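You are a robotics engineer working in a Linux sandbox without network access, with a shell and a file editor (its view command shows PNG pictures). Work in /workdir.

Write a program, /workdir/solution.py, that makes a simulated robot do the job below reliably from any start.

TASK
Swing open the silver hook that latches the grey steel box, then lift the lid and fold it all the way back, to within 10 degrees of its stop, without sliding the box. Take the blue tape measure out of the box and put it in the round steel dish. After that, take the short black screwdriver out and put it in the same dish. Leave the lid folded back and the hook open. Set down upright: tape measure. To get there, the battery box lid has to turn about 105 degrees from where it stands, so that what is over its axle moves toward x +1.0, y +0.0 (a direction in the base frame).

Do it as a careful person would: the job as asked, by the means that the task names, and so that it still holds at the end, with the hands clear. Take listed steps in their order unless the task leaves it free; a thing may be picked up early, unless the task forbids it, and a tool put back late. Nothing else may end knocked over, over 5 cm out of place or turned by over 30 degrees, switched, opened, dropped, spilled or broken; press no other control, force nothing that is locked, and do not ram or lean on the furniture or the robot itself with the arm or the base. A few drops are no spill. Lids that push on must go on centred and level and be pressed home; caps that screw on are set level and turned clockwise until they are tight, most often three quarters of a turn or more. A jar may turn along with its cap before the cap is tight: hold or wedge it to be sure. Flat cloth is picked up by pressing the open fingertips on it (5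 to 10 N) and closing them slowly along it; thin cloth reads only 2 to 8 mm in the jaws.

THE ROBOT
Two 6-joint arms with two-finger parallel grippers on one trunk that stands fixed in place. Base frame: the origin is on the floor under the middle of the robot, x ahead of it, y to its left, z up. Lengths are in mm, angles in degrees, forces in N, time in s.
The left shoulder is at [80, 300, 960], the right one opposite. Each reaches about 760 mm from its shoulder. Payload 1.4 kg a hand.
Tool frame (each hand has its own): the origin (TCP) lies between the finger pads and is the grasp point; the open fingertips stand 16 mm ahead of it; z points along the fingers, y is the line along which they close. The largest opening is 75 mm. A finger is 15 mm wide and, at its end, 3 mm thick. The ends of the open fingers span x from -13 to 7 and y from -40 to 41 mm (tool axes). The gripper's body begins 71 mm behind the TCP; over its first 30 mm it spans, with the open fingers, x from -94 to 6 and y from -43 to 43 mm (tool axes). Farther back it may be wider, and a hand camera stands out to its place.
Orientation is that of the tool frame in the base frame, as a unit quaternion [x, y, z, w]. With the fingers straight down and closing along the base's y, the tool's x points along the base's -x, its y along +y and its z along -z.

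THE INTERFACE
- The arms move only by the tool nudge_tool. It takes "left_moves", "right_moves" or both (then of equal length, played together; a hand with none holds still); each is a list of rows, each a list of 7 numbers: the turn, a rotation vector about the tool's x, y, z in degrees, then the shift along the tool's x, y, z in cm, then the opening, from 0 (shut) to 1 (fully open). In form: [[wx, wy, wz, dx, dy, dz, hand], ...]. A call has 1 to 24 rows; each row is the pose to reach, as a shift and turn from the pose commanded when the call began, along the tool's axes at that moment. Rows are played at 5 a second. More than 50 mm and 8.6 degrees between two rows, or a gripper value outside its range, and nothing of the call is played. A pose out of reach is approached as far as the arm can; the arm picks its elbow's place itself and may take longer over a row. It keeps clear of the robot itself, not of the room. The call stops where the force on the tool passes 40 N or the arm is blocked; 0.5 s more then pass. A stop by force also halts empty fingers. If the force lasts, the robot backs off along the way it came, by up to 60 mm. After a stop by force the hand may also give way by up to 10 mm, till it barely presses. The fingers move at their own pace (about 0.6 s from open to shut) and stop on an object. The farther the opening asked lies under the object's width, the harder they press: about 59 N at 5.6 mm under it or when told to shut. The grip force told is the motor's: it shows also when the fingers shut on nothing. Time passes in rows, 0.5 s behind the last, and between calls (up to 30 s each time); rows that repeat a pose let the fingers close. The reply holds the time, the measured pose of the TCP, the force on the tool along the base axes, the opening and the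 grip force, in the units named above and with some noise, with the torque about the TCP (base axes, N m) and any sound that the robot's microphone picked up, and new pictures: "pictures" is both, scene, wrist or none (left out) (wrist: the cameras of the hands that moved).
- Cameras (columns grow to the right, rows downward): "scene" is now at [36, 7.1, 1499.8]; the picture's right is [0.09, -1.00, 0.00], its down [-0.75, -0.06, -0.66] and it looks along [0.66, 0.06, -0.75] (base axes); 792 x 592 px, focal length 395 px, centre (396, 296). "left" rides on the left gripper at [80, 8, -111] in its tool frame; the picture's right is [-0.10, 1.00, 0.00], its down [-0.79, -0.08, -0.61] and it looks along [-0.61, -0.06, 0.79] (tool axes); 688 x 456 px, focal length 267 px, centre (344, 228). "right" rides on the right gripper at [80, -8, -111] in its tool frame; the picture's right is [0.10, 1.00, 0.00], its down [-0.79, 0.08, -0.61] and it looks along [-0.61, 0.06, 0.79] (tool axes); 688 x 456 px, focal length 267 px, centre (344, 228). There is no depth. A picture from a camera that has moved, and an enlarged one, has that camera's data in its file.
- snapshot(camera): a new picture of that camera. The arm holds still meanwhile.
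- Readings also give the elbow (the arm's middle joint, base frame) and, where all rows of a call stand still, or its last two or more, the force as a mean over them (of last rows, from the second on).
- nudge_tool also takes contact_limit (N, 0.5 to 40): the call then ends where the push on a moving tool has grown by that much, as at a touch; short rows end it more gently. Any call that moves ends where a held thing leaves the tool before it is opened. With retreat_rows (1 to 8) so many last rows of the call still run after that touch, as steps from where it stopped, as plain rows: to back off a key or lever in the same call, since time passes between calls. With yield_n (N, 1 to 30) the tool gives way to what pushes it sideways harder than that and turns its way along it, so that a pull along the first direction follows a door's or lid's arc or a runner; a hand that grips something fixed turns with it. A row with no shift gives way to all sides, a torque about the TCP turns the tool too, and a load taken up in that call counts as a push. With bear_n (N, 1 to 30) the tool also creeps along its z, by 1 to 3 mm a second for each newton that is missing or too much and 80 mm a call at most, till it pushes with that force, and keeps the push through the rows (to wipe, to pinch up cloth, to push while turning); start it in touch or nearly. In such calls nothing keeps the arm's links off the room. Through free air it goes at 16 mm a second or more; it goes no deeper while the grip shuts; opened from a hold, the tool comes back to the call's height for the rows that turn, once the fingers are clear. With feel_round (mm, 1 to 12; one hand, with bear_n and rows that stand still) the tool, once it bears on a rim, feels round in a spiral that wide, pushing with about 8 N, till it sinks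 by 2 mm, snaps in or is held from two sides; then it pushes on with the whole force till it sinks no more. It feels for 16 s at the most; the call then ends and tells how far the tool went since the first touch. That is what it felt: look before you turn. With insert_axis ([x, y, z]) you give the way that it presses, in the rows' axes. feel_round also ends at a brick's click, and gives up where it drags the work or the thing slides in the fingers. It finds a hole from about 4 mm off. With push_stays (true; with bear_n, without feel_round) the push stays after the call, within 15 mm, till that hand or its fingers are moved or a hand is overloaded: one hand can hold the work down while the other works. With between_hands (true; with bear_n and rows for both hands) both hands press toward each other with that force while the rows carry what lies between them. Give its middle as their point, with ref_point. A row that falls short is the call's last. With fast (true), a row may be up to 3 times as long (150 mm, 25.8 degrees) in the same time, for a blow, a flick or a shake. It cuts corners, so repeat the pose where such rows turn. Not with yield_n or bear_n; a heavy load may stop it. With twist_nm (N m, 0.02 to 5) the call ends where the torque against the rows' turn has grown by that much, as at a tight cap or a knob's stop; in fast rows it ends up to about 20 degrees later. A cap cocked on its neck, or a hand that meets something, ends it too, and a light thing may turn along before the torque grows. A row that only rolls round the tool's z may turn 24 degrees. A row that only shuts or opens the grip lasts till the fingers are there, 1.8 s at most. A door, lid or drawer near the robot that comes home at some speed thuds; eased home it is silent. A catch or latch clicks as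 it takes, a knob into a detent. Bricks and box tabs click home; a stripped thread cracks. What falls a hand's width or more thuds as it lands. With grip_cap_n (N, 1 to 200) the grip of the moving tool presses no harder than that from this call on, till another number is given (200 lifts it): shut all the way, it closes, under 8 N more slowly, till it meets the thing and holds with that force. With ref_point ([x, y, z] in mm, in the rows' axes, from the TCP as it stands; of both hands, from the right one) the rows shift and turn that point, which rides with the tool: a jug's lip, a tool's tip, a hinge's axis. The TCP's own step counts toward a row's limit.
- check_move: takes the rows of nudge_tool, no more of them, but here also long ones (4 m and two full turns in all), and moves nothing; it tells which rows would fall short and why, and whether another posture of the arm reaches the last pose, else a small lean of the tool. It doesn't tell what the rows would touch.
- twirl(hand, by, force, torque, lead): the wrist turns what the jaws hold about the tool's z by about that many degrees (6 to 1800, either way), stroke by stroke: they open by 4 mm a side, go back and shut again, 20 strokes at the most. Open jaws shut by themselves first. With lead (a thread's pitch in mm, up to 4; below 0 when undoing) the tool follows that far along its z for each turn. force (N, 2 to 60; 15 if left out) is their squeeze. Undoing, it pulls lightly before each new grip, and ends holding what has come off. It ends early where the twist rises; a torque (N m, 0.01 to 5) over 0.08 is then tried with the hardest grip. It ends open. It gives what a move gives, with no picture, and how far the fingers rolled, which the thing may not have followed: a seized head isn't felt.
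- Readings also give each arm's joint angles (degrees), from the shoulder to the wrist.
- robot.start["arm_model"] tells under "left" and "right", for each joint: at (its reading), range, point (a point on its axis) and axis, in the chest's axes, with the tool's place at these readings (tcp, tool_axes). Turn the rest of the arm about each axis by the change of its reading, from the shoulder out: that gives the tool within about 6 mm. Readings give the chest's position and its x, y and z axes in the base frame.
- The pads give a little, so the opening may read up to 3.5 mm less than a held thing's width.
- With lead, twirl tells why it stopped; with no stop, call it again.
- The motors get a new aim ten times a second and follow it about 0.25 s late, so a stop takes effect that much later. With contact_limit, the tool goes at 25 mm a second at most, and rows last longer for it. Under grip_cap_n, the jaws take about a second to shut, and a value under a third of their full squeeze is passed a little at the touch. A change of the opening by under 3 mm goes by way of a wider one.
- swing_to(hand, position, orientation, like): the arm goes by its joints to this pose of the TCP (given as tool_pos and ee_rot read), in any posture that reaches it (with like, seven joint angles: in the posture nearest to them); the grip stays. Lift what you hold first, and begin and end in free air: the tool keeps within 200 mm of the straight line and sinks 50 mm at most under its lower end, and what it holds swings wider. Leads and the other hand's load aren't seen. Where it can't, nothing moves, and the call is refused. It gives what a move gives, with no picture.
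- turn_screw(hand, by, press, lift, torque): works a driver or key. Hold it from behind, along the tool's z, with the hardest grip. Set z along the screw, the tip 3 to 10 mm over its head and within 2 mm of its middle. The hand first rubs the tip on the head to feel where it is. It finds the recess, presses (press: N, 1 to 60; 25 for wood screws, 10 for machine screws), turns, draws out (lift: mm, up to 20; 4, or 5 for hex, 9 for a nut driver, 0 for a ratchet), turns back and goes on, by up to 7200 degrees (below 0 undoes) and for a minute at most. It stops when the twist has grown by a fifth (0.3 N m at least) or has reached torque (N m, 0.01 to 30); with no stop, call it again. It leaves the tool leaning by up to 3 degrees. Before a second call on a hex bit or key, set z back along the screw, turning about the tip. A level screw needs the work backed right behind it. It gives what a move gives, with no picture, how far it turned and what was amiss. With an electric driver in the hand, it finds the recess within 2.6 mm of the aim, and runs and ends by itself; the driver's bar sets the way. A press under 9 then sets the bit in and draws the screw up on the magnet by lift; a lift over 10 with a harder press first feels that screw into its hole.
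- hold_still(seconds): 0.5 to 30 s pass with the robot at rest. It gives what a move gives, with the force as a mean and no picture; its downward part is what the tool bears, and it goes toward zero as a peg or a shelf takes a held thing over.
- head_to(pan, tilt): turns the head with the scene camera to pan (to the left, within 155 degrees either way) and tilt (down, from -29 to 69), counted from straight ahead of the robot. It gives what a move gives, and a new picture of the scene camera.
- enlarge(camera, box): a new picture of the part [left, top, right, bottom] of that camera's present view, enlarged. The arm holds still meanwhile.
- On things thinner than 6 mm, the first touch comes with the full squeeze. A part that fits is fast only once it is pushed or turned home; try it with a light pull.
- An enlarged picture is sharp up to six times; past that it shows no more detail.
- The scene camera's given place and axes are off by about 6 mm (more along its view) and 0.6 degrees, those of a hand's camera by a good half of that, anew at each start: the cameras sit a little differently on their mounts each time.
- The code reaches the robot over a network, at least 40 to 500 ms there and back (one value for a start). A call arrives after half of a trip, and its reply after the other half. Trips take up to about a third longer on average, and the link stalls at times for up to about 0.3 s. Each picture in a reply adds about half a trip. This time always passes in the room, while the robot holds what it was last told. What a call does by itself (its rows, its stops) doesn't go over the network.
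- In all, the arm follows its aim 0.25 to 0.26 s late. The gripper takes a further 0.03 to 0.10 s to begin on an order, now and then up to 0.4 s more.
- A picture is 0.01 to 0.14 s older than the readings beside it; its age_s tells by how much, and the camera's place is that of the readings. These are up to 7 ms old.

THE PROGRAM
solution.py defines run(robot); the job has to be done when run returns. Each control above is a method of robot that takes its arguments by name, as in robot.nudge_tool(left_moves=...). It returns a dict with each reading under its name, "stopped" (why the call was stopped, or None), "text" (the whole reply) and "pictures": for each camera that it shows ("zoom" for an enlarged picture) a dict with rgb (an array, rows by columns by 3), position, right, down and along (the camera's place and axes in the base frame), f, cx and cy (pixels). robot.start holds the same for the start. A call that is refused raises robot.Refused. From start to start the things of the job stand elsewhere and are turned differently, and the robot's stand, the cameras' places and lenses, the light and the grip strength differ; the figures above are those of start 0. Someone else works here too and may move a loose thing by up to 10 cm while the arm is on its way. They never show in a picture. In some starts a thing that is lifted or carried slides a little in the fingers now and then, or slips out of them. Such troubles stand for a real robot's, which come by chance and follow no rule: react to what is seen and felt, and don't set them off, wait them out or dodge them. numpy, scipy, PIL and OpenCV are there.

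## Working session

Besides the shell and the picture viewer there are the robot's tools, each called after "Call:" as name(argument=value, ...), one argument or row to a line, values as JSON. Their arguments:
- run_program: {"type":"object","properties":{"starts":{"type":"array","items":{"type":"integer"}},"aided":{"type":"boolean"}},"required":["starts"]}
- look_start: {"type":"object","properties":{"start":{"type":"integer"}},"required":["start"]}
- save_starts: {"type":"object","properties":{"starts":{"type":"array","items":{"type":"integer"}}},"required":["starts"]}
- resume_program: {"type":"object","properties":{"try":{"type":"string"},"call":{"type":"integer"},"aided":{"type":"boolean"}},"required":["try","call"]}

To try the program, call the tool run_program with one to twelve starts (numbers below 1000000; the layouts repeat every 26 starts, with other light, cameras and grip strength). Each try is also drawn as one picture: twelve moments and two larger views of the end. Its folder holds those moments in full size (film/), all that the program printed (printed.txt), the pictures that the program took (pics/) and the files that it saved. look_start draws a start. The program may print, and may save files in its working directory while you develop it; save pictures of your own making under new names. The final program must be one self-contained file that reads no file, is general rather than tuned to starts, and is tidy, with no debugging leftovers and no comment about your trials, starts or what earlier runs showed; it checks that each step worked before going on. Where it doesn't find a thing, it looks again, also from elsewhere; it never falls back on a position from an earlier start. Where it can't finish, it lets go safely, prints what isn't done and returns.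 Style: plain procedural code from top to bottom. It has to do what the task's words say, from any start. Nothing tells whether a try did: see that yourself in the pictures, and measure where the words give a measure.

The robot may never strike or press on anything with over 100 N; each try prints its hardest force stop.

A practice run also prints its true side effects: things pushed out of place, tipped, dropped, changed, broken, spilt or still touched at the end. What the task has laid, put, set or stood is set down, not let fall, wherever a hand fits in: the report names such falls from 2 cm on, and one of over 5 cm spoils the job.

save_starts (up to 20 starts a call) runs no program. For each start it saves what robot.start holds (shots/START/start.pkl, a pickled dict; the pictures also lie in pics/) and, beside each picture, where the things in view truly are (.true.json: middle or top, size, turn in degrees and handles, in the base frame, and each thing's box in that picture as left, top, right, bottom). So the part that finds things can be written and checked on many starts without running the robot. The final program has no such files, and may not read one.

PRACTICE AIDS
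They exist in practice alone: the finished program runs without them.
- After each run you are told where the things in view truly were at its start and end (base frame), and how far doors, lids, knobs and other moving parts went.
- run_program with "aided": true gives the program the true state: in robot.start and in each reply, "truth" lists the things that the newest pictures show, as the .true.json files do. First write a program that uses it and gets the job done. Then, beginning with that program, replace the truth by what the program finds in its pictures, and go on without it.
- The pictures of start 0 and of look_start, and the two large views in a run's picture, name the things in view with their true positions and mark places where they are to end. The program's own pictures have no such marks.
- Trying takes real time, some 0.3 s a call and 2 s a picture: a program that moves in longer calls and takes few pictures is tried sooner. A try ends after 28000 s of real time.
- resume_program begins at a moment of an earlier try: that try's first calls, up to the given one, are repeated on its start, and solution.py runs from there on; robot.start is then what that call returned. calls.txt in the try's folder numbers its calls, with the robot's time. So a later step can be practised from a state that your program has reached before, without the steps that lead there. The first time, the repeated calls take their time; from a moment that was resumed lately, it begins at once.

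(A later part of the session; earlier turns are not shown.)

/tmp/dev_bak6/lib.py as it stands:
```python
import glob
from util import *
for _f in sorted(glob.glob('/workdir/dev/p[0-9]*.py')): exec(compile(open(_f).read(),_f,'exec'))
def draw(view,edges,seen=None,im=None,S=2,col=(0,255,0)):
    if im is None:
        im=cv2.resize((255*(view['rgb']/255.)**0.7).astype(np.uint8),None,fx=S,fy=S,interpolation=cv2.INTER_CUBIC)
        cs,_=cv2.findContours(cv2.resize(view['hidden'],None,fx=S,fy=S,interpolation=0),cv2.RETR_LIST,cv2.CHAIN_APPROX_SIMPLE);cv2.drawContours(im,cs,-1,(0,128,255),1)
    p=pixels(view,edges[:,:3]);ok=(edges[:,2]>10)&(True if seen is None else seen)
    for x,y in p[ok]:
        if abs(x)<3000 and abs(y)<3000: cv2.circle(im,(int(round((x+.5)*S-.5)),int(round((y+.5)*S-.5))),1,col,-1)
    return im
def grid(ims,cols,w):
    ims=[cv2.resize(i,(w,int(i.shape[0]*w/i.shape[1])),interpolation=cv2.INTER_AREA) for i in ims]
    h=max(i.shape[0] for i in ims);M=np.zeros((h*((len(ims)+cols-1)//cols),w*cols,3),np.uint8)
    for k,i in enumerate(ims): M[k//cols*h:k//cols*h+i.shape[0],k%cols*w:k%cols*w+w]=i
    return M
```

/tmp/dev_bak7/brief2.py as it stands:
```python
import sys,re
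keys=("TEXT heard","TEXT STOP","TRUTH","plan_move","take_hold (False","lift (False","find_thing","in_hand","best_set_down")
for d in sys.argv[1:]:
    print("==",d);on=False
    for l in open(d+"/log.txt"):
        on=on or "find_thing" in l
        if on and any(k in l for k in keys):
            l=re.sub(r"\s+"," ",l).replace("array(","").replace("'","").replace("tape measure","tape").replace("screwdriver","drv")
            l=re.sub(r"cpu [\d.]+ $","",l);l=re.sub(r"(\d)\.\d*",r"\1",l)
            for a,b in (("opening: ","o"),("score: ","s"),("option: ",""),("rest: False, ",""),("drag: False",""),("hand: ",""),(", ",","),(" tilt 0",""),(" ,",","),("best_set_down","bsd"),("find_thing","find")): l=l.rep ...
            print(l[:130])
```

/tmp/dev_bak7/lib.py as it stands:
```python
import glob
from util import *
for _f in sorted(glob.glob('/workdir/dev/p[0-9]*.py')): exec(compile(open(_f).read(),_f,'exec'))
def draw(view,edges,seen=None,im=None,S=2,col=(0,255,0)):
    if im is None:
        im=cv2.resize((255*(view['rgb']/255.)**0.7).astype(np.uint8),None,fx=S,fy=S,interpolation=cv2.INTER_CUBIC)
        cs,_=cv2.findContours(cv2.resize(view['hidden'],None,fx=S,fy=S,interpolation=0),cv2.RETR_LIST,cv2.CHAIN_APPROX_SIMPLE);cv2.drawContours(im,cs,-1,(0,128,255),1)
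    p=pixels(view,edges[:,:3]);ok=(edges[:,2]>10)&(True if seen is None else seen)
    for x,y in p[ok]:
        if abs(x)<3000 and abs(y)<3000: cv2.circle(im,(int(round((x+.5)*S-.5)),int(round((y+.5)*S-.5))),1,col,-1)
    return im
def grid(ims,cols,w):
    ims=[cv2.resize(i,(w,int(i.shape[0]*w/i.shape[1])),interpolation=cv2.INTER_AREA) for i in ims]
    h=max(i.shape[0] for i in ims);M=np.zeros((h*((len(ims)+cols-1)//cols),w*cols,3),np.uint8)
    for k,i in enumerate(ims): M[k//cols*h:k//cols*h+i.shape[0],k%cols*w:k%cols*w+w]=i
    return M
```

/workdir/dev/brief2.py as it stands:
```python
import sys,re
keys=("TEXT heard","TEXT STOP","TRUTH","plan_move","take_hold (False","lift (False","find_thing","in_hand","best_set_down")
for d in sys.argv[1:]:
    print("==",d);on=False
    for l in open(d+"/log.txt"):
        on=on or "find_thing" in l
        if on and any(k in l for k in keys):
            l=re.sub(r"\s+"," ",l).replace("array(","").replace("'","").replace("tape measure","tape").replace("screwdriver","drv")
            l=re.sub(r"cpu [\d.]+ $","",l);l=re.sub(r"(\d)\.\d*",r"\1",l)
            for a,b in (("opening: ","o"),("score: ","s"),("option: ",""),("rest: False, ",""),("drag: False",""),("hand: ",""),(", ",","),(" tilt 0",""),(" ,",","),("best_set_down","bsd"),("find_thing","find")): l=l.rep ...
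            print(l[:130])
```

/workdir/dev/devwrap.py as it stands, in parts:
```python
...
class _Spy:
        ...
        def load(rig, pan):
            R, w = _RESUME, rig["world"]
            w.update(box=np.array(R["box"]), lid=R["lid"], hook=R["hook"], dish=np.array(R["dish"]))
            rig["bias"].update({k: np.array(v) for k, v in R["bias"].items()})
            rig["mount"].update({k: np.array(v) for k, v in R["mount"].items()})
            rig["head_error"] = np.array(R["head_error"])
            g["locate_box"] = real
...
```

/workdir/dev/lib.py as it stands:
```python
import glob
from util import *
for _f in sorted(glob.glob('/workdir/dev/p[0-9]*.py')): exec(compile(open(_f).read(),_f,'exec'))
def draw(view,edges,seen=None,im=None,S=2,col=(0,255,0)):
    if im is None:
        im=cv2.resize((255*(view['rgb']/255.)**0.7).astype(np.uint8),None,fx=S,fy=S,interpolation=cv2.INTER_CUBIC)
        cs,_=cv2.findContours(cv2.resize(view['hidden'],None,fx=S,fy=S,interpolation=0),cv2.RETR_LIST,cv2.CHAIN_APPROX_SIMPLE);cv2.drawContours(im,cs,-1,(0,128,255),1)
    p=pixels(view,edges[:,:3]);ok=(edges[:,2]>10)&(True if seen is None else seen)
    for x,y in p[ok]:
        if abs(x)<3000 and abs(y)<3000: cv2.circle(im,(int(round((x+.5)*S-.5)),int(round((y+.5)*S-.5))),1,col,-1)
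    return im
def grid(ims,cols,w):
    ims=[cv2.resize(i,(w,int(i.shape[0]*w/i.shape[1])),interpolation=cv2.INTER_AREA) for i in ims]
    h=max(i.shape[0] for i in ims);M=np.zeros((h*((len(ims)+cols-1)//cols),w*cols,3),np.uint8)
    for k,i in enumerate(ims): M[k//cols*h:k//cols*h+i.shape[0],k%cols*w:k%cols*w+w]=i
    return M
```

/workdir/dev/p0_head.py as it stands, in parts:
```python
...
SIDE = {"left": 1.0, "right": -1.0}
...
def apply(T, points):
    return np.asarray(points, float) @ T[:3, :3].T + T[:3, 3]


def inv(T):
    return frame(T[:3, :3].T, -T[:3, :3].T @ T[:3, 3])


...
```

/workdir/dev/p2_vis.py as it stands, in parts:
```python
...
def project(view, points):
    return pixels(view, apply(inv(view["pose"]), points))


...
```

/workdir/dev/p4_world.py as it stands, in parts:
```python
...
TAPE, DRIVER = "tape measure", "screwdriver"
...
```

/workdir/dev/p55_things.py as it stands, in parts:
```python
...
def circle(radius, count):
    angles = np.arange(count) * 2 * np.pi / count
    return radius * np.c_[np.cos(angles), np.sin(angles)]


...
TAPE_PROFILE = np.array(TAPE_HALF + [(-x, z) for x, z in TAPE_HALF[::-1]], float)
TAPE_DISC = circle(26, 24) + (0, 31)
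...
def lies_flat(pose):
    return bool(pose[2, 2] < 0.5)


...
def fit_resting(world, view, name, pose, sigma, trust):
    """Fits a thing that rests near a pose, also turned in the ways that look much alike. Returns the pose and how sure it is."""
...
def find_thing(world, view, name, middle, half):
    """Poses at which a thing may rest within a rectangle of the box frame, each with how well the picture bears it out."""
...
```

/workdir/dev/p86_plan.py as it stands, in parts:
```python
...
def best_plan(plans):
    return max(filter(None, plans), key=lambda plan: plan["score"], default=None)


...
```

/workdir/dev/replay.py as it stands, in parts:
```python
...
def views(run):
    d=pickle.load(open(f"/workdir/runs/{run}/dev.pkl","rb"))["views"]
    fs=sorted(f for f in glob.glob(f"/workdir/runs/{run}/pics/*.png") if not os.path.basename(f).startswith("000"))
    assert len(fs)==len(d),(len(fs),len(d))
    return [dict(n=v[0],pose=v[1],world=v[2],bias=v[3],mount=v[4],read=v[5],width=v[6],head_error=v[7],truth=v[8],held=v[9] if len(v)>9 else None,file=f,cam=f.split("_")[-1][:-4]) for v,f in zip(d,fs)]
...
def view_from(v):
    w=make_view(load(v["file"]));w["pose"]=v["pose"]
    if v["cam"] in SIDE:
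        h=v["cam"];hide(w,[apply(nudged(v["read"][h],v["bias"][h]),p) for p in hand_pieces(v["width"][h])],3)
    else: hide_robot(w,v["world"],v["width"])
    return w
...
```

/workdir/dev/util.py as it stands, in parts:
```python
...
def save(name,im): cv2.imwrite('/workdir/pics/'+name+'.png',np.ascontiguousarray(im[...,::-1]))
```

Call:
run_program(
  starts=[1,4,5,6,29,39,43,46],
  aided=true,
)

```text
start 1: the program ran to its end; ended at 709 s after 260 calls; force stops 0; side effects: tape measure tipped; tape measure was dropped, not set down; tape measure was let fall 29 cm into its place; picture: runs/024_start1/film.png
truly, at the start (base frame, mm): battery box hook middle [401.0, -7.0, 880.0], turned to 0.0 degrees (shut 0.0, open 70.0); battery box lid middle [508.0, 1.0, 904.0], turned to -0.0 degrees (shut 0.0, open 105.0); steel parts dish middle [514.0, -420.0, 781.0], turned -12.0 degrees; sanding block middle [480.0, 350.0, 775.0], turned -90.0 degrees; marker pen middle [668.0, -340.0, 769.0], turned -87.0 degrees; 4 mm hex key middle [680.0, 185.0, 762.0], turned -70.0 degrees; steel battery box middle [510.0, 0.0, 821.0], turned -90.0 degrees; grey propeller middle [722.0, -350.0, 765.0], turned -84.0 degrees; orange propeller middle [782.0, -345.0, 765.0], turned -94.0 degrees; big battery middle [780.0, 420.0, 781.0], turned 148.0 degrees; small battery middle [735.0, 70.0, 778.0], turned 178.0 degrees; cell checker middle [732.0, -60.0, 773.0], turned -82.0 degrees; logger's USB plug middle [807.0, 201.0, 764.0], turned 96.0 degrees; spinner nut middle [752.0, 561.0, 874.0], turned -134.0 degrees; black propeller middle [761.0, 553.0, 874.0], turned -134.0 degrees; motor bell middle [777.0, 537.0, 874.0], turned to 0.0 degrees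 (shut 0.0, open 360.0)
truly, at the end (base frame, mm): battery box hook middle [401.0, -26.0, 857.0], turned to 70.0 degrees (shut 0.0, open 70.0); battery box lid middle [658.0, 1.0, 980.0], turned to 105.0 degrees (shut 0.0, open 105.0); tape measure middle [545.0, -384.0, 807.0], turned 135.0 degrees; dish top [512.0, -398.0, 774.0], turned -5.0 degrees; stubby screwdriver middle [500.0, -385.0, 790.0], turned 60.0 degrees; steel parts dish middle [512.0, -398.0, 781.0], turned -5.0 degrees
truly, parts that move: battery box hook turns from 0 (shut) to 70 (open) degrees: 0 at the start, 0 to 70 on the way, 70 at the end; battery box lid turns from 0 (shut) to 105 (open) degrees: -0 at the start, -0 to 105 on the way, 105 at the end; motor bell turns from 0 (shut) to 360 (open) degrees: 0 at the start, 0 to 0 on the way, 0 at the end; cell key slides from 0 (shut) to 2 (open) mm: -0 at the start, -0 to -0 on the way, -0 at the end
Done: hook open, lid folded back, tape measure and screwdriver in the dish.

start 4: the program ran to its end; ended at 374 s after 175 calls; force stops 0; side effects: none; picture: runs/024_start4/film.png
truly, at the start (base frame, mm): battery box hook middle [491.0, 65.0, 880.0], turned to 0.0 degrees (shut 0.0, open 70.0); battery box lid middle [573.0, -5.0, 904.0], turned to -0.0 degrees (shut 0.0, open 105.0); tape measure middle [530.0, -35.0, 797.0], turned -135.0 degrees; dish top [346.0, -270.0, 774.0], turned 33.0 degrees; steel parts dish middle [346.0, -270.0, 781.0], turned 33.0 degrees; marker pen middle [444.0, -359.0, 769.0], turned -132.0 degrees; grey propeller middle [475.0, -404.0, 765.0], turned -129.0 degrees; orange propeller middle [521.0, -443.0, 765.0], turned -139.0 degrees; washer middle [487.0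, -555.0, 761.0], turned -135.0 degrees; cell key middle [677.0, -199.0, 783.0], slid to -0.0 (shut 0.0, open 2.0); washer middle [521.0, -571.0, 761.0], turned -135.0 degrees; cell checker middle [687.0, -207.0, 773.0], turned -127.0 degrees; steel battery box middle [573.0, -7.0, 821.0], turned -135.0 degrees; charger's balance board middle [742.0, -339.0, 772.0], turned -145.0 degrees; balance board lead middle [740.0, -422.0, 770.0]; fireproof charging slab top [788.0, -301.0, 766.0], turned -135.0 degrees
truly, at the end (base frame, mm): battery box hook middle [478.0, 52.0, 857.0], turned to 70.0 degrees (shut 0.0, open 70.0); battery box lid middle [678.0, -111.0, 980.0], turned to 105.0 degrees (shut 0.0, open 105.0); tape measure middle [362.0, -240.0, 807.0], turned 151.0 degrees; dish top [347.0, -270.0, 774.0], turned 33.0 degrees; stubby screwdriver middle [326.0, -265.0, 790.0], turned 108.0 degrees; steel parts dish middle [347.0, -270.0, 781.0], turned 33.0 degrees
truly, parts that move: battery box hook turns from 0 (shut) to 70 (open) degrees: 0 at the start, 0 to 70 on the way, 70 at the end; battery box lid turns from 0 (shut) to 105 (open) degrees: -0 at the start, -0 to 105 on the way, 105 at the end; cell key slides from 0 (shut) to 2 (open) mm: -0 at the start, -0 to -0 on the way, -0 at the end; start key slides from 0 (shut) to 2 (open) mm: -0 at the start, -0 to -0 on the way, -0 at the end
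Done: hook open, lid folded back, tape measure and screwdriver in the dish.

start 5: the program ran to its end; ended at 440 s after 173 calls; force stops 0; side effects: none; picture: runs/024_start5/film.png
truly, at the start (base frame, mm): battery box hook middle [401.0, -207.0, 880.0], turned to 0.0 degrees (shut 0.0, open 70.0); battery box lid middle [508.0, -199.0, 904.0], turned to -0.0 degrees (shut 0.0, open 105.0); dish top [432.0, -565.0, 774.0], turned 170.0 degrees; steel parts dish middle [432.0, -565.0, 781.0], turned 170.0 degrees; sanding block middle [480.0, 150.0, 775.0], turned -90.0 degrees; steel battery box middle [510.0, -200.0, 821.0], turned -90.0 degrees; spinner nut middle [752.0, 361.0, 874.0], turned -134.0 degrees; black propeller middle [761.0, 353.0, 874.0], turned -134.0 degrees; motor bell middle [777.0, 337.0, 874.0], turned to 0.0 degrees (shut 0.0, open 360.0); big battery middle [780.0, 220.0, 781.0], turned 148.0 degrees; cell checker middle [732.0, -260.0, 773.0], turned -82.0 degrees; 4 mm hex key middle [680.0, -15.0, 762.0], turned -70.0 degrees
truly, at the end (base frame, mm): battery box hook middle [401.0, -226.0, 857.0], turned to 70.0 degrees (shut 0.0, open 70.0); battery box lid middle [658.0, -199.0, 980.0], turned to 105.0 degrees (shut 0.0, open 105.0); tape measure middle [433.0, -597.0, 807.0], turned 180.0 degrees; dish top [432.0, -565.0, 774.0], turned 170.0 degrees; stubby screwdriver middle [422.0, -553.0, 790.0], turned -152.0 degrees; steel parts dish middle [432.0, -565.0, 781.0], turned 170.0 degrees
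truly, parts that move: battery box hook turns from 0 (shut) to 70 (open) degrees: 0 at the start, 0 to 70 on the way, 70 at the end; battery box lid turns from 0 (shut) to 105 (open) degrees: -0 at the start, -0 to 105 on the way, 105 at the end; motor bell turns from 0 (shut) to 360 (open) degrees: 0 at the start, 0 to 0 on the way, 0 at the end; cell key slides from 0 (shut) to 2 (open) mm: -0 at the start, -0 to -0 on the way, -0 at the end
Done: hook open, lid folded back, tape measure and screwdriver in the dish.

start 6: the program ran to its end; ended at 359 s after 130 calls; force stops 0; side effects: tape measure on the floor; tape measure was dropped, not set down; picture: runs/024_start6/film.png
truly, at the start (base frame, mm): battery box hook middle [360.0, -75.0, 880.0], turned to 0.0 degrees (shut 0.0, open 70.0); battery box lid middle [429.0, 7.0, 904.0], turned to -0.0 degrees (shut 0.0, open 105.0); tape measure middle [459.0, -36.0, 797.0], turned -45.0 degrees; dish top [629.0, -306.0, 774.0], turned -107.0 degrees; steel parts dish middle [629.0, -306.0, 781.0], turned -107.0 degrees; 4 mm hex key middle [421.0, 258.0, 762.0], turned -25.0 degrees; small screw middle [477.0, 278.0, 762.0], turned -25.0 degrees; small screw middle [500.0, 307.0, 762.0], turned 30.0 degrees; small screw middle [510.0, 280.0, 762.0], turned 85.0 degrees; logger's USB plug middle [499.0, 359.0, 764.0], turned 141.0 degrees; small battery middle [541.0, 216.0, 778.0], turned -137.0 degrees; balance wire middle [584.0, 282.0, 776.0]; balance wire middle [585.0, 281.0, 773.0]; big battery middle [325.0, 495.0, 781.0], turned -167.0 degrees; small battery's balance plug middle [602.0, 311.0, 769.0], turned -35.0 degrees; battery lead middle [621.0, 269.0, 774.0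]
truly, at the end (base frame, mm): battery box hook middle [372.0, -87.0, 858.0], turned to 67.0 degrees (shut 0.0, open 70.0); battery box lid middle [535.0, 113.0, 980.0], turned to 105.0 degrees (shut 0.0, open 105.0); dish top [634.0, -289.0, 774.0], turned -91.0 degrees; stubby screwdriver middle [381.0, 43.0, 780.0], turned -45.0 degrees; steel parts dish middle [634.0, -289.0, 781.0], turned -91.0 degrees
truly, parts that move: battery box hook turns from 0 (shut) to 70 (open) degrees: 0 at the start, 0 to 67 on the way, 67 at the end; battery box lid turns from 0 (shut) to 105 (open) degrees: -0 at the start, -0 to 105 on the way, 105 at the end; motor bell turns from 0 (shut) to 360 (open) degrees: 0 at the start, 0 to 0 on the way, 0 at the end
Stopped: the tape measure could not be found. Not done: put the tape measure in the dish; put the screwdriver in the dish.

start 29: the program ran to its end; ended at 432 s after 134 calls; force stops 0; side effects: tape measure tipped; tape measure was dropped, not set down; tape measure was let fall 10 cm into its place; picture: runs/024_start29/film.png
truly, at the start (base frame, mm): battery box hook middle [501.0, -7.0, 880.0], turned to 0.0 degrees (shut 0.0, open 70.0); battery box lid middle [608.0, 1.0, 904.0], turned to -0.0 degrees (shut 0.0, open 105.0); steel parts dish middle [591.0, -447.0, 781.0], turned -160.0 degrees; sanding block middle [580.0, 350.0, 775.0], turned -90.0 degrees; steel battery box middle [610.0, 0.0, 821.0], turned -90.0 degrees; marker pen middle [768.0, -340.0, 769.0], turned -87.0 degrees; 4 mm hex key middle [780.0, 185.0, 762.0], turned -70.0 degrees; grey propeller middle [822.0, -350.0, 765.0], turned -84.0 degrees
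truly, at the end (base frame, mm): battery box hook middle [501.0, -26.0, 857.0], turned to 70.0 degrees (shut 0.0, open 70.0); battery box lid middle [758.0, 1.0, 980.0], turned to 105.0 degrees (shut 0.0, open 105.0); tape measure middle [557.0, -90.0, 780.0], turned -91.0 degrees; dish top [591.0, -447.0, 774.0], turned -160.0 degrees; stubby screwdriver middle [600.0, 60.0, 780.0], turned -90.0 degrees; steel parts dish middle [591.0, -447.0, 781.0], turned -160.0 degrees
truly, parts that move: battery box hook turns from 0 (shut) to 70 (open) degrees: 0 at the start, 0 to 70 on the way, 70 at the end; battery box lid turns from 0 (shut) to 105 (open) degrees: -0 at the start, -0 to 105 on the way, 105 at the end; motor bell turns from 0 (shut) to 360 (open) degrees: 0 at the start, 0 to 0 on the way, 0 at the end; cell key slides from 0 (shut) to 2 (open) mm: -0 at the start, -0 to -0 on the way, -0 at the end
Stopped: the tape measure could not be found. Not done: put the tape measure in the dish; put the screwdriver in the dish.

start 39: the program ran to its end; ended at 643 s after 218 calls; force stops 0; side effects: tape measure tipped; tape measure was dropped, not set down; tape measure was let fall 19 cm into its place; picture: runs/024_start39/film.png
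truly, at the start (base frame, mm): battery box hook middle [401.0, -7.0, 880.0], turned to 0.0 degrees (shut 0.0, open 70.0); battery box lid middle [508.0, 1.0, 904.0], turned to -0.0 degrees (shut 0.0, open 105.0); dish top [443.0, -365.0, 774.0], turned 55.0 degrees; steel parts dish middle [443.0, -365.0, 781.0], turned 55.0 degrees; sanding block middle [480.0, 350.0, 775.0], turned -90.0 degrees; marker pen middle [668.0, -340.0, 769.0], turned -87.0 degrees; steel battery box middle [510.0, 0.0, 821.0], turned -90.0 degrees; 4 mm hex key middle [680.0, 185.0, 762.0], turned -70.0 degrees; grey propeller middle [722.0, -350.0, 765.0], turned -84.0 degrees; orange propeller middle [782.0, -345.0, 765.0], turned -94.0 degrees; big battery middle [780.0, 420.0, 781.0], turned 148.0 degrees; small battery middle [735.0, 70.0, 778.0], turned 178.0 degrees; cell checker middle [732.0, -60.0, 773.0], turned -82.0 degrees; spinner nut middle [752.0, 561.0, 874.0], turned -134.0 degrees; black propeller middle [761.0, 553.0, 874.0], turned -134.0 degrees; logger's USB plug middle [807.0, 201.0, 764.0], turned 96.0 degrees
truly, at the end (base frame, mm): battery box hook middle [401.0, -26.0, 857.0], turned to 70.0 degrees (shut 0.0, open 70.0); battery box lid middle [658.0, 1.0, 980.0], turned to 105.0 degrees (shut 0.0, open 105.0); tape measure middle [559.0, -63.0, 780.0], turned -93.0 degrees; dish top [443.0, -365.0, 774.0], turned 55.0 degrees; stubby screwdriver middle [500.0, 60.0, 780.0], turned -90.0 degrees; steel parts dish middle [443.0, -365.0, 781.0], turned 55.0 degrees
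truly, parts that move: battery box hook turns from 0 (shut) to 70 (open) degrees: 0 at the start, 0 to 70 on the way, 70 at the end; battery box lid turns from 0 (shut) to 105 (open) degrees: -0 at the start, -0 to 105 on the way, 105 at the end; cell key slides from 0 (shut) to 2 (open) mm: -0 at the start, -0 to -0 on the way, -0 at the end; motor bell turns from 0 (shut) to 360 (open) degrees: 0 at the start, 0 to 0 on the way, 0 at the end
Stopped: the tape measure cannot be taken to the dish. Not done: put the tape measure in the dish; put the screwdriver in the dish.

start 43: the program ran to its end; ended at 367 s after 126 calls; force stops 0; side effects: tape measure tipped; tape measure was dropped, not set down; tape measure was let fall 18 cm into its place; picture: runs/024_start43/film.png
truly, at the start (base frame, mm): battery box hook middle [501.0, 93.0, 880.0], turned to 0.0 degrees (shut 0.0, open 70.0); battery box lid middle [608.0, 101.0, 904.0], turned to -0.0 degrees (shut 0.0, open 105.0); dish top [619.0, -304.0, 774.0], turned -3.0 degrees; steel parts dish middle [619.0, -304.0, 781.0], turned -3.0 degrees; sanding block middle [580.0, 450.0, 775.0], turned -90.0 degrees; steel battery box middle [610.0, 100.0, 821.0], turned -90.0 degrees; marker pen middle [768.0, -240.0, 769.0], turned -87.0 degrees; grey propeller middle [822.0, -250.0, 765.0], turned -84.0 degrees
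truly, at the end (base frame, mm): battery box hook middle [501.0, 74.0, 857.0], turned to 70.0 degrees (shut 0.0, open 70.0); battery box lid middle [758.0, 101.0, 980.0], turned to 105.0 degrees (shut 0.0, open 105.0); tape measure middle [680.0, -47.0, 798.0], turned -115.0 degrees; dish top [619.0, -304.0, 774.0], turned -3.0 degrees; stubby screwdriver middle [600.0, 160.0, 780.0], turned -90.0 degrees; steel parts dish middle [619.0, -304.0, 781.0], turned -3.0 degrees
truly, parts that move: battery box hook turns from 0 (shut) to 70 (open) degrees: 0 at the start, 0 to 70 on the way, 70 at the end; battery box lid turns from 0 (shut) to 105 (open) degrees: -0 at the start, -0 to 105 on the way, 105 at the end; motor bell turns from 0 (shut) to 360 (open) degrees: 0 at the start, 0 to 0 on the way, 0 at the end; cell key slides from 0 (shut) to 2 (open) mm: -0 at the start, -0 to -0 on the way, -0 at the end
Stopped: the tape measure could not be found. Not done: put the tape measure in the dish; put the screwdriver in the dish.

start 46: the program ran to its end; ended at 416 s after 165 calls; force stops 0; side effects: none; picture: runs/024_start46/film.png
truly, at the start (base frame, mm): battery box hook middle [299.0, -693.0, 880.0], turned to 0.0 degrees (shut 0.0, open 70.0); battery box lid middle [192.0, -701.0, 904.0], turned to -0.0 degrees (shut 0.0, open 105.0); dish top [258.0, -299.0, 774.0], turned -68.0 degrees; steel parts dish middle [258.0, -299.0, 781.0], turned -68.0 degrees; steel battery box middle [190.0, -700.0, 821.0], turned 90.0 degrees; cell checker middle [-32.0, -640.0, 773.0], turned 98.0 degrees; small battery middle [-35.0, -770.0, 778.0], turned -2.0 degrees; battery lead middle [-128.0, -744.0, 774.0]; battery lead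 middle [-129.0, -751.0, 774.0]; 4 mm hex key middle [20.0, -885.0, 762.0], turned 110.0 degrees; charger's balance board middle [-164.0, -585.0, 772.0], turned 80.0 degrees; fireproof charging slab top [-170.0, -645.0, 766.0], turned 90.0 degrees; small battery's balance plug middle [-146.0, -794.0, 769.0], turned 100.0 degrees; small battery's power plug middle [-184.0, -738.0, 770.0], turned -100.0 degrees; marker pen middle [32.0, -360.0, 769.0], turned 93.0 degrees; washer middle [-128.0, -448.0, 761.0], turned 90.0 degrees
truly, at the end (base frame, mm): battery box hook middle [299.0, -674.0, 857.0], turned to 70.0 degrees (shut 0.0, open 70.0); battery box lid middle [42.0, -701.0, 980.0], turned to 105.0 degrees (shut 0.0, open 105.0); tape measure middle [277.0, -326.0, 807.0], turned -150.0 degrees; dish top [258.0, -299.0, 774.0], turned -68.0 degrees; stubby screwdriver middle [241.0, -298.0, 790.0], turned -119.0 degrees; steel parts dish middle [258.0, -299.0, 781.0], turned -68.0 degrees; current dial middle [-272.0, -588.0, 818.0], turned to 0.0 degrees (shut 0.0, open 120.0); mode dial middle [-272.0, -642.0, 818.0], turned to 0.0 degrees (shut 0.0, open 90.0); start key middle [-272.0, -548.0, 812.0], slid to -0.0 (shut 0.0, open 2.0); battery charger middle [-293.0, -600.0, 788.0], turned 90.0 degrees; balance board lead middle [-221.0, -525.0, 770.0]; charger's balance board middle [-164.0, -585.0, 772.0], turned 80.0 degrees; fireproof charging slab top [-170.0, -645.0, 766.0], turned 90.0 degrees; logger's switch middle [-496.0, -662.0, 802.0], slid to 0.0 (shut 0.0, open 10.0); small battery's power plug middle [-184.0, -738.0, 770.0], turned -100.0 degrees; battery charger cord middle [-359.0, -377.0, 771.0]
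truly, parts that move: battery box hook turns from 0 (shut) to 70 (open) degrees: 0 at the start, 0 to 70 on the way, 70 at the end; battery box lid turns from 0 (shut) to 105 (open) degrees: -0 at the start, -0 to 105 on the way, 105 at the end; mode dial turns from 0 (shut) to 90 (open) degrees: 0 at the start, 0 to 0 on the way, 0 at the end; current dial turns from 0 (shut) to 120 (open) degrees: 0 at the start, 0 to 0 on the way, 0 at the end; start key slides from 0 (shut) to 2 (open) mm: -0 at the start, -0 to -0 on the way, -0 at the end; logger's switch slides from 0 (shut) to 10 (open) mm: 0 at the start, 0 to 0 on the way, 0 at the end
Done: hook open, lid folded back, tape measure and screwdriver in the dish.
```

```bash
cd /workdir/runs; for r in 1 29 39 43 6; do python ../dev/brief2.py 024_start$r | grep -v "bsd\|(tape,None)" | cut -c1-135 | head -34; done
```

```text
== 024_start1
[64 148s] find (tape,([ -9,-50,764,92]),sc130)) 
[64 148s] find (drv,([ -8,58,764,-90]),sc120)) 
[64 148s] plan_move {right,o58,s-2,[0,10,-6,0,0,14,10],} 
[78 190s] TRUTH {tape: [-23,-56,846,-87] tilt 3} 
[80 198s] TEXT heard DROP at share 0 
[89 220s] TRUTH {tape: [-3,-380,770,-176] tilt 123,stee: [9,-416,760,2]} 
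[127 368s] find (tape,([ -6,-364,774,7]),sc120)) 
[127 368s] plan_move {right,o58,s-1,[0,10,0,0,0,14,12],} 
[130 384s] take_hold (False,tape) 
[171 537s] find (tape,([ -6,-365,774,4]),sc122)) 
[171 537s] plan_move {right,o75,s-1,[0,10,0,0,0,14,21],} 
[187 575s] TRUTH {tape: [-4,-366,850,-175] tilt 166,stee: [1,-398,760,-5]} 
[189 580s] TRUTH {tape: [35,-394,872,136] tilt 166} 
[191 584s] TRUTH {tape: [25,-386,881,135] tilt 163} 
[193 589s] TRUTH {tape: [26,-384,795,135] tilt 163} 
[207 605s] TRUTH {tape: [34,-384,761,135] tilt 155} 
[216 624s] find (tape,([ 46,-386,774,130]),sc122)) 
[216 624s] plan_move {right,o58,s-5,[180,30,6,0,0,10,11],} 
[231 657s] TRUTH {stub: [-26,48,847,-90] tilt 1} 
[235 670s] TRUTH {stub: [-40,-360,910,75] tilt 34} 
[237 674s] TRUTH {stub: [-26,-385,814,71] tilt 21} 
[252 691s] TRUTH {stub: [-11,-385,774,60]} 
== 024_start29
[58 148s] find (tape,([-10,-50,764,92]),sc130)) 
[58 148s] find (drv,None) 
[60 158s] find (drv,None) 
[62 162s] find (drv,None) 
[64 169s] find (drv,None) 
[69 186s] find (drv,([-10,60,764,-90]),sc144)) 
[69 186s] plan_move {right,o58,s-34,[180,-20,-18,0,1,13,6],rest: True,} 
[87 242s] TRUTH {tape: [-37,-57,846,-87] tilt 17} 
[88 246s] TEXT heard DROP at share 0 
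[96 266s] TRUTH {tape: [-53,-90,764,-91] tilt 90,stub: [-10,60,764,-90],stee: [-19,-447,760,-160],box: [610,0,0]} 
[111 318s] find (tape,([ -53,-89,1764,90]),sc73)) 
== 024_start39
[67 151s] find (tape,([ -9,-50,764,92]),sc127)) 
[67 151s] find (drv,([-10,58,764,-89]),sc124)) 
[67 151s] plan_move {right,o58,s-1,[0,10,-6,0,0,14,10],} 
[68 164s] TEXT STOP nudge_tool stopped in row 1 (right hand): the arm was blocked; the commanded pose is now the measured one righ
[84 192s] TRUTH {tape: [-21,-55,846,-87] tilt 4} 
[85 197s] TEXT heard DROP at share 0 
[86 198s] TEXT heard: thud 
[93 216s] TRUTH {tape: [48,-63,764,-93] tilt 90} 
[97 220s] find (tape,([ 49,-63,1764,-92]),sc98)) 
[108 263s] find (tape,([ 52,-61,1764,-93]),sc120)) 
[108 263s] plan_move None 
[115 289s] find (tape,([ 48,-63,1764,-92]),sc95)) 
[126 331s] find (tape,([ 32,-60,764,85]),sc128)) 
[126 331s] plan_move {right,o75,s-5,[0,0,-12,15,0,13,12],} 
[129 349s] TEXT STOP nudge_tool stopped in row 1 (right hand): the arm was blocked; the commanded pose is now the measured one rig
[137 368s] take_hold (False,tape) 
[137 368s] plan_move {right,o58,s-3,[0,0,-12,0,0,13,8],} 
[144 381s] take_hold (False,tape) 
[151 396s] find (tape,([ 48,-62,1764,-92]),sc91)) 
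[162 435s] find (tape,([ 31,-61,764,86]),sc125)) 
[162 435s] plan_move {right,o75,s-5,[0,0,-12,15,0,13,12],} 
[165 453s] TEXT STOP nudge_tool stopped in row 1 (right hand): the arm was blocked; the commanded pose is now the measured one rig
[174 474s] take_hold (False,tape) 
[181 489s] find (tape,([ 48,-63,1764,-92]),sc104)) 
[192 533s] find (tape,([ 53,-62,1764,-93]),sc109)) 
[195 543s] find (tape,([ 49,-62,1764,-93]),sc122)) 
[195 543s] plan_move None 
[202 568s] find (tape,([ 48,-62,1764,-92]),sc97)) 
[213 615s] find (tape,([ 53,-62,1764,-93]),sc99)) 
[216 624s] find (tape,([ 49,-62,1764,-93]),sc117)) 
[216 624s] plan_move None 
== 024_start43
[61 126s] find (tape,([ -9,-50,764,91]),sc139)) 
[61 126s] find (drv,([-10,58,764,-92]),sc133)) 
[61 126s] plan_move {left,o58,s-24,[180,40,-12,0,0,17,8],rest: True,} 
[75 174s] TRUTH {tape: [-34,-33,841,-90] tilt 9} 
[76 179s] TEXT heard DROP at share 0 
[77 180s] TEXT heard: thud 
[85 199s] TRUTH {tape: [69,-147,755,-115] tilt 103} 
== 024_start6
[63 130s] find (tape,([-11,-50,764,89]),sc131)) 
[63 130s] find (drv,([-10,59,764,-89]),sc138)) 
[63 130s] plan_move {right,o58,s-2,[180,40,0,0,0,17,12],} 
[81 174s] TRUTH {tape: [-14,-35,847,-90] tilt 1} 
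[82 180s] TEXT heard DROP at share 0 
[83 181s] TEXT heard: thud 
[84 182s] TEXT heard: thud 
[90 198s] TRUTH {tape: [-628,-218,0,165] tilt 1,stee: [-67,-354,760,-136],box: [431,8,45]} 
```

```bash
cd /workdir/runs; grep -B3 -A4 "TEXT stopped in row 1 " 024_start39/log.txt | grep -v "fit\|find_\|hand_view\|face\|head_view" | cut -c1-420 | head -24; grep -c "was blocked; the commanded pose is now the measured one$" 0{18,19,20,22,23,24}_*/log.txt | grep -v ":0"; grep "travel<park r" 024_start39/log.txt | cut -c1-140 | head -5
```

```text
[67 151s]   plan_move {'hand': 'right', 'opening': 58.0, 'score': -1.5, 'option': [0.0, 10.0, -6.0, 0.0, 0.0, 14.7, 10.4], 'rest': False, 'drag': False} cpu 3.3
[68 164s] TEXT stops so far: 1
[68 164s] TEXT stopped in row 1 (right hand): the arm was blocked; the commanded pose is now the measured one
[68 164s] TEXT STOP nudge_tool 'stopped in row 1 (right hand): the arm was blocked; the commanded pose is now the measured one' right joints allow a turn about the tool's z of: [120.0, -120.0] | stops so far: 1 | stopped in row 1 (right hand): the arm was blocked; the commanded pose is now the measured one
[68 164s] set_fingers<take_hold r at [-795.2 -618.7 1047.1] lag [-0.3 -0.3 -2.4] F [0.5 0.1 0.6] w 57.8 STOPPED
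[69 165s] TEXT stops so far: 1
[69 165s]   free_path 2 cpu 0.0
--
[128 348s] TEXT stops so far: 1
[128 348s] sweep<travel l at [-800.2  592.7 1063.9] lag [ 1.3  0.7 -1.3] F [-6.8  7.2  6.6] w 74.7 
[129 349s] TEXT stops so far: 2
[129 349s] TEXT stopped in row 1 (right hand): the arm was blocked; the commanded pose is now the measured one
[129 349s] TEXT STOP nudge_tool 'stopped in row 1 (right hand): the arm was blocked; the commanded pose is now the measured one' right joints allow a turn about the tool's z of: [120.0, -120.0] | stops so far: 2 | stopped in row 1 (right hand): the arm was blocked; the commanded pose is now the measured one
[129 349s] set_fingers<take_hold r at [-804.5 -612.6 1055.5] lag [-0.5 -1.  -0.6] F [ 0.1  0.4 -0.1] w 75.3 STOPPED
[130 350s] TEXT stops so far: 2
[130 350s]   free_path 3 cpu 0.2
--
[164 451s] TEXT stops so far: 2
[164 451s] sweep<travel l at [-801.6  591.1 1062.5] lag [ 0.   0.9 -2.6] F [ 0.5  0.2 -0.1] w 74.7 
[165 453s] TEXT stops so far: 3
[165 453s] TEXT stopped in row 1 (right hand): the arm was blocked; the commanded pose is now the measured one
[165 453s] TEXT STOP nudge_tool 'stopped in row 1 (right hand): the arm was blocked; the commanded pose is now the measured one' right joints allow a turn about the tool's z of: [120.0, -120.0] | stops so far: 3 | stopped in row 1 (right hand): the arm was blocked; the commanded pose is now the measured one
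[165 453s] set_fingers<take_hold r at [-803.3 -611.9 1058.8] lag [0.3 0.5 2.1] F [-1.1 -1.3  1.4] w 75.3 STOPPED
[166 454s] TEXT stops so far: 3
019_start117/log.txt:4
020_start117/log.txt:2
024_start39/log.txt:6
```

View /workdir/runs/024_start39/film.png

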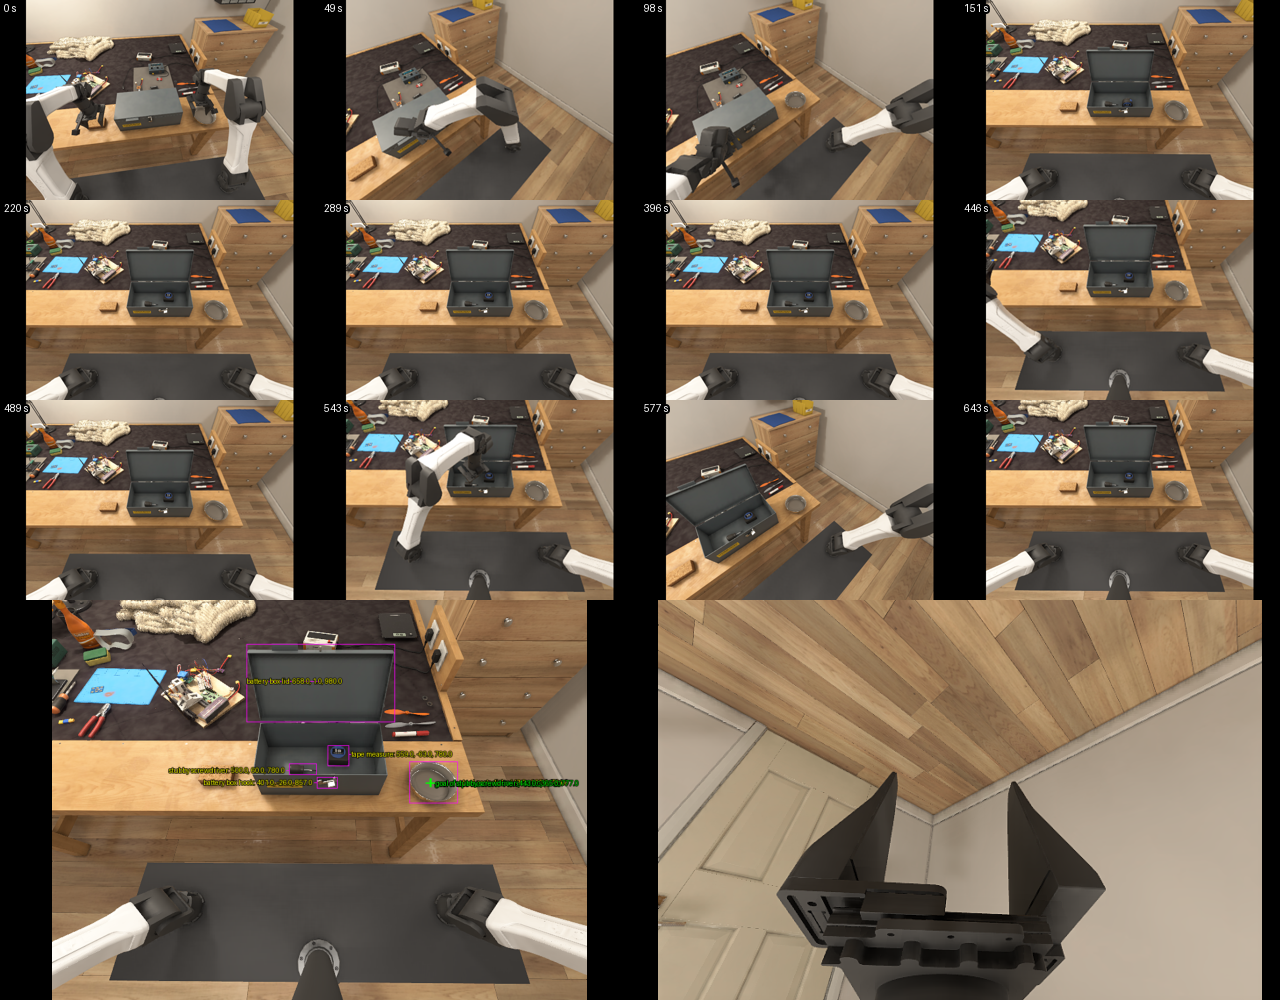

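```bash
cd /workdir/runs; grep "^\[\(5[6-9]\|6[0-2]\|69\|70\|71\) " 024_start39/log.txt | grep " at " | cut -c1-150; sed -n '56,71p' 024_start39/calls.txt; python - <<'EOF'
import pickle,numpy as np
np.set_printoptions(precision=1,suppress=True,linewidth=200)
for r in ("024_start39","020_start117","024_start1"):
    L=pickle.load(open(r+"/dev.pkl","rb"))["log"]
    k=[i for i,l in enumerate(L) if l[1].startswith("set_fingers<take_hold")][0]
    for l in L[k-2:k+1]: print(r,l[0],l[1],l[2],l[3],l[4])
EOF
```

```text
[56 125s] open_lid<run l at [  98.8   95.7 1094.5] lag [-3.8  0.9 -0.3] F [-4.9  2.2  2.1] w 0.0 
[57 126s] glide<open_lid l at [  73.4   95.1 1085.7] lag [ 4.5 -0.4 -6.1] F [ 6.  -2.2  0.3] w 0.0 
[58 131s] sweep<travel l at [-129.2  790.5 1080.6] lag [-1.4 -2.3  5.6] F [-4.2 -5.6 -2.5] w 0.0 
[60 138s] sweep<travel l at [-809.4  598.1 1068. ] lag [ 0.3  0.8 -0.6] F [ 2.  -1.9 -1.8] w 0.0 
[70 169s] sweep<travel r at [-375.2 -787.2 1012.2] lag [-3.4  0.8 -1.7] F [-2.6 10.7 -7.6] w 57.8 
[71 173s] sweep<travel r at [  -6.1 -521.9  984.1] lag [-3.1 -2.8  2.8] F [ 0.9 -0.3  0. ] w 57.8 
56 124.7 s nudge_tool
57 125.9 s nudge_tool
58 130.9 s nudge_tool
59 136.3 s nudge_tool
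60 137.6 s nudge_tool
61 139.1 s head_to
62 139.3 s enlarge
63 147.5 s head_to
64 149.0 s head_to
65 149.2 s enlarge
66 151.3 s head_to
67 151.6 s enlarge
68 164.2 s nudge_tool
69 165.1 s swing_to
70 169.0 s nudge_tool
71 172.9 s nudge_tool
024_start39 left sweep<travel [ 34.5  29.2 103.3 -45.9 125.  -90.8] [-48.1  30.5  70.1  18.  108.4 -47.8] [-48.   29.4  70.9  17.5 108.6 -48.2]
024_start39 left sweep<travel [-48.   29.4  71.   17.4 108.6 -48.2] [-140.   36.   38.   80.   90.    0.] [-139.8   35.5   39.1   79.2   90.3   -0.2]
024_start39 right set_fingers<take_hold [-140.    36.9   36.7   80.9   90.1    0.2] [-140.   36.   38.   80.   90.    0.] [-139.9   36.6   37.4   80.4   90.3    0.2]
020_start117 left travel<park [ 34.6  29.4 103.9 -47.9 126.1 -90.8] [-48.2  30.6  70.4  17.  109.  -47.8] [-48.2  29.3  72.2  15.6 109.1 -48.2]
020_start117 left travel<park [-48.2  29.3  72.2  15.6 109.2 -48.2] [-140.   36.   38.   80.   90.    0.] [-139.8   35.4   39.6   79.1   90.1   -0.3]
020_start117 right set_fingers<take_hold [-139.9   36.    39.    79.5   90.4    0.1] [-140.   36.   38.   80.   90.   -0.] [-139.9   36.3   38.2   80.1   90.2    0.1]
024_start1 left sweep<travel [ 36.1  28.5 104.7 -50.3 129.2 -87.6] [-47.9  30.1  70.6  16.1 110.5 -45.8] [-47.9  29.3  71.   15.9 110.9 -45.8]
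024_start1 left sweep<travel [-47.9  29.3  70.9  16.  110.8 -45.9] [-140.   36.   38.   80.   90.    0.] [-139.8   36.5   36.9   80.3   90.3   -0.4]
024_start1 right set_fingers<take_hold [-140.    35.5   38.5   79.7   90.3    0.1] [-140.   36.   38.   80.   90.    0.] [-140.    35.5   38.6   79.7   90.2    0.1]
```

```bash
cd /workdir/dev; python - <<'EOF'
from replay import *
ims=[]
def true_flat(v):
    t=[t for t in v["truth"] or [] if t["name"]=="tape measure"]
    return t and t[0]
for run,ns in (("023_start136",(13,16,41,44)),("024_start39",(108,195,216))):
  for v in views(run):
    if v["n"] in ns and v["cam"] in SIDE:
        w=view_from(v);world=v["world"]
        P=world["things"].get(TAPE)
        if P is None or not lies_flat(P):
            f=best_plan([x for x in find_thing(world,w,TAPE,(-20,-60),(95,130)) if lies_flat(x["pose"])])
            if not f: continue
            P=f["pose"]
        P,sure=fit_resting(world,w,TAPE,P,[3,2,2,1],4)
        S=4;g=np.stack(np.meshgrid(np.arange(-45,45,1/S),np.arange(78,-12,-1/S)),-1)
        pts=apply(P,np.stack([g[...,0],np.full(g.shape[:2],-14.5),g[...,1]],-1).reshape(-1,3))
        pix=project(w,pts).reshape(g.shape).astype(np.float32)
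        im=cv2.remap((255*(w["rgb"]/255.)**0.6).astype(np.uint8),pix[...,0],pix[...,1],cv2.INTER_CUBIC)
        for ring in (TAPE_PROFILE,TAPE_DISC):
            for x,z in ring: cv2.circle(im,(int((x+45)*S),int((78-z)*S)),1,(255,0,0),-1)
        ims.append(im);print(run,v["n"],round(sure,2),apply(inv(P),w["pose"][:3,3]).round())
save("flat",grid(ims,4,360))
EOF
```

```text
023_start136 13 0.73 [ 103. -249.   42.]
023_start136 16 0.76 [  85. -152.   47.]
023_start136 41 0.78 [ 109. -185.   41.]
023_start136 44 0.78 [  -6. -245.  186.]
024_start39 108 0.89 [ -41. -302.  -23.]
024_start39 195 0.77 [-160. -299.   -1.]
024_start39 216 0.76 [-161. -300.   -1.]
```

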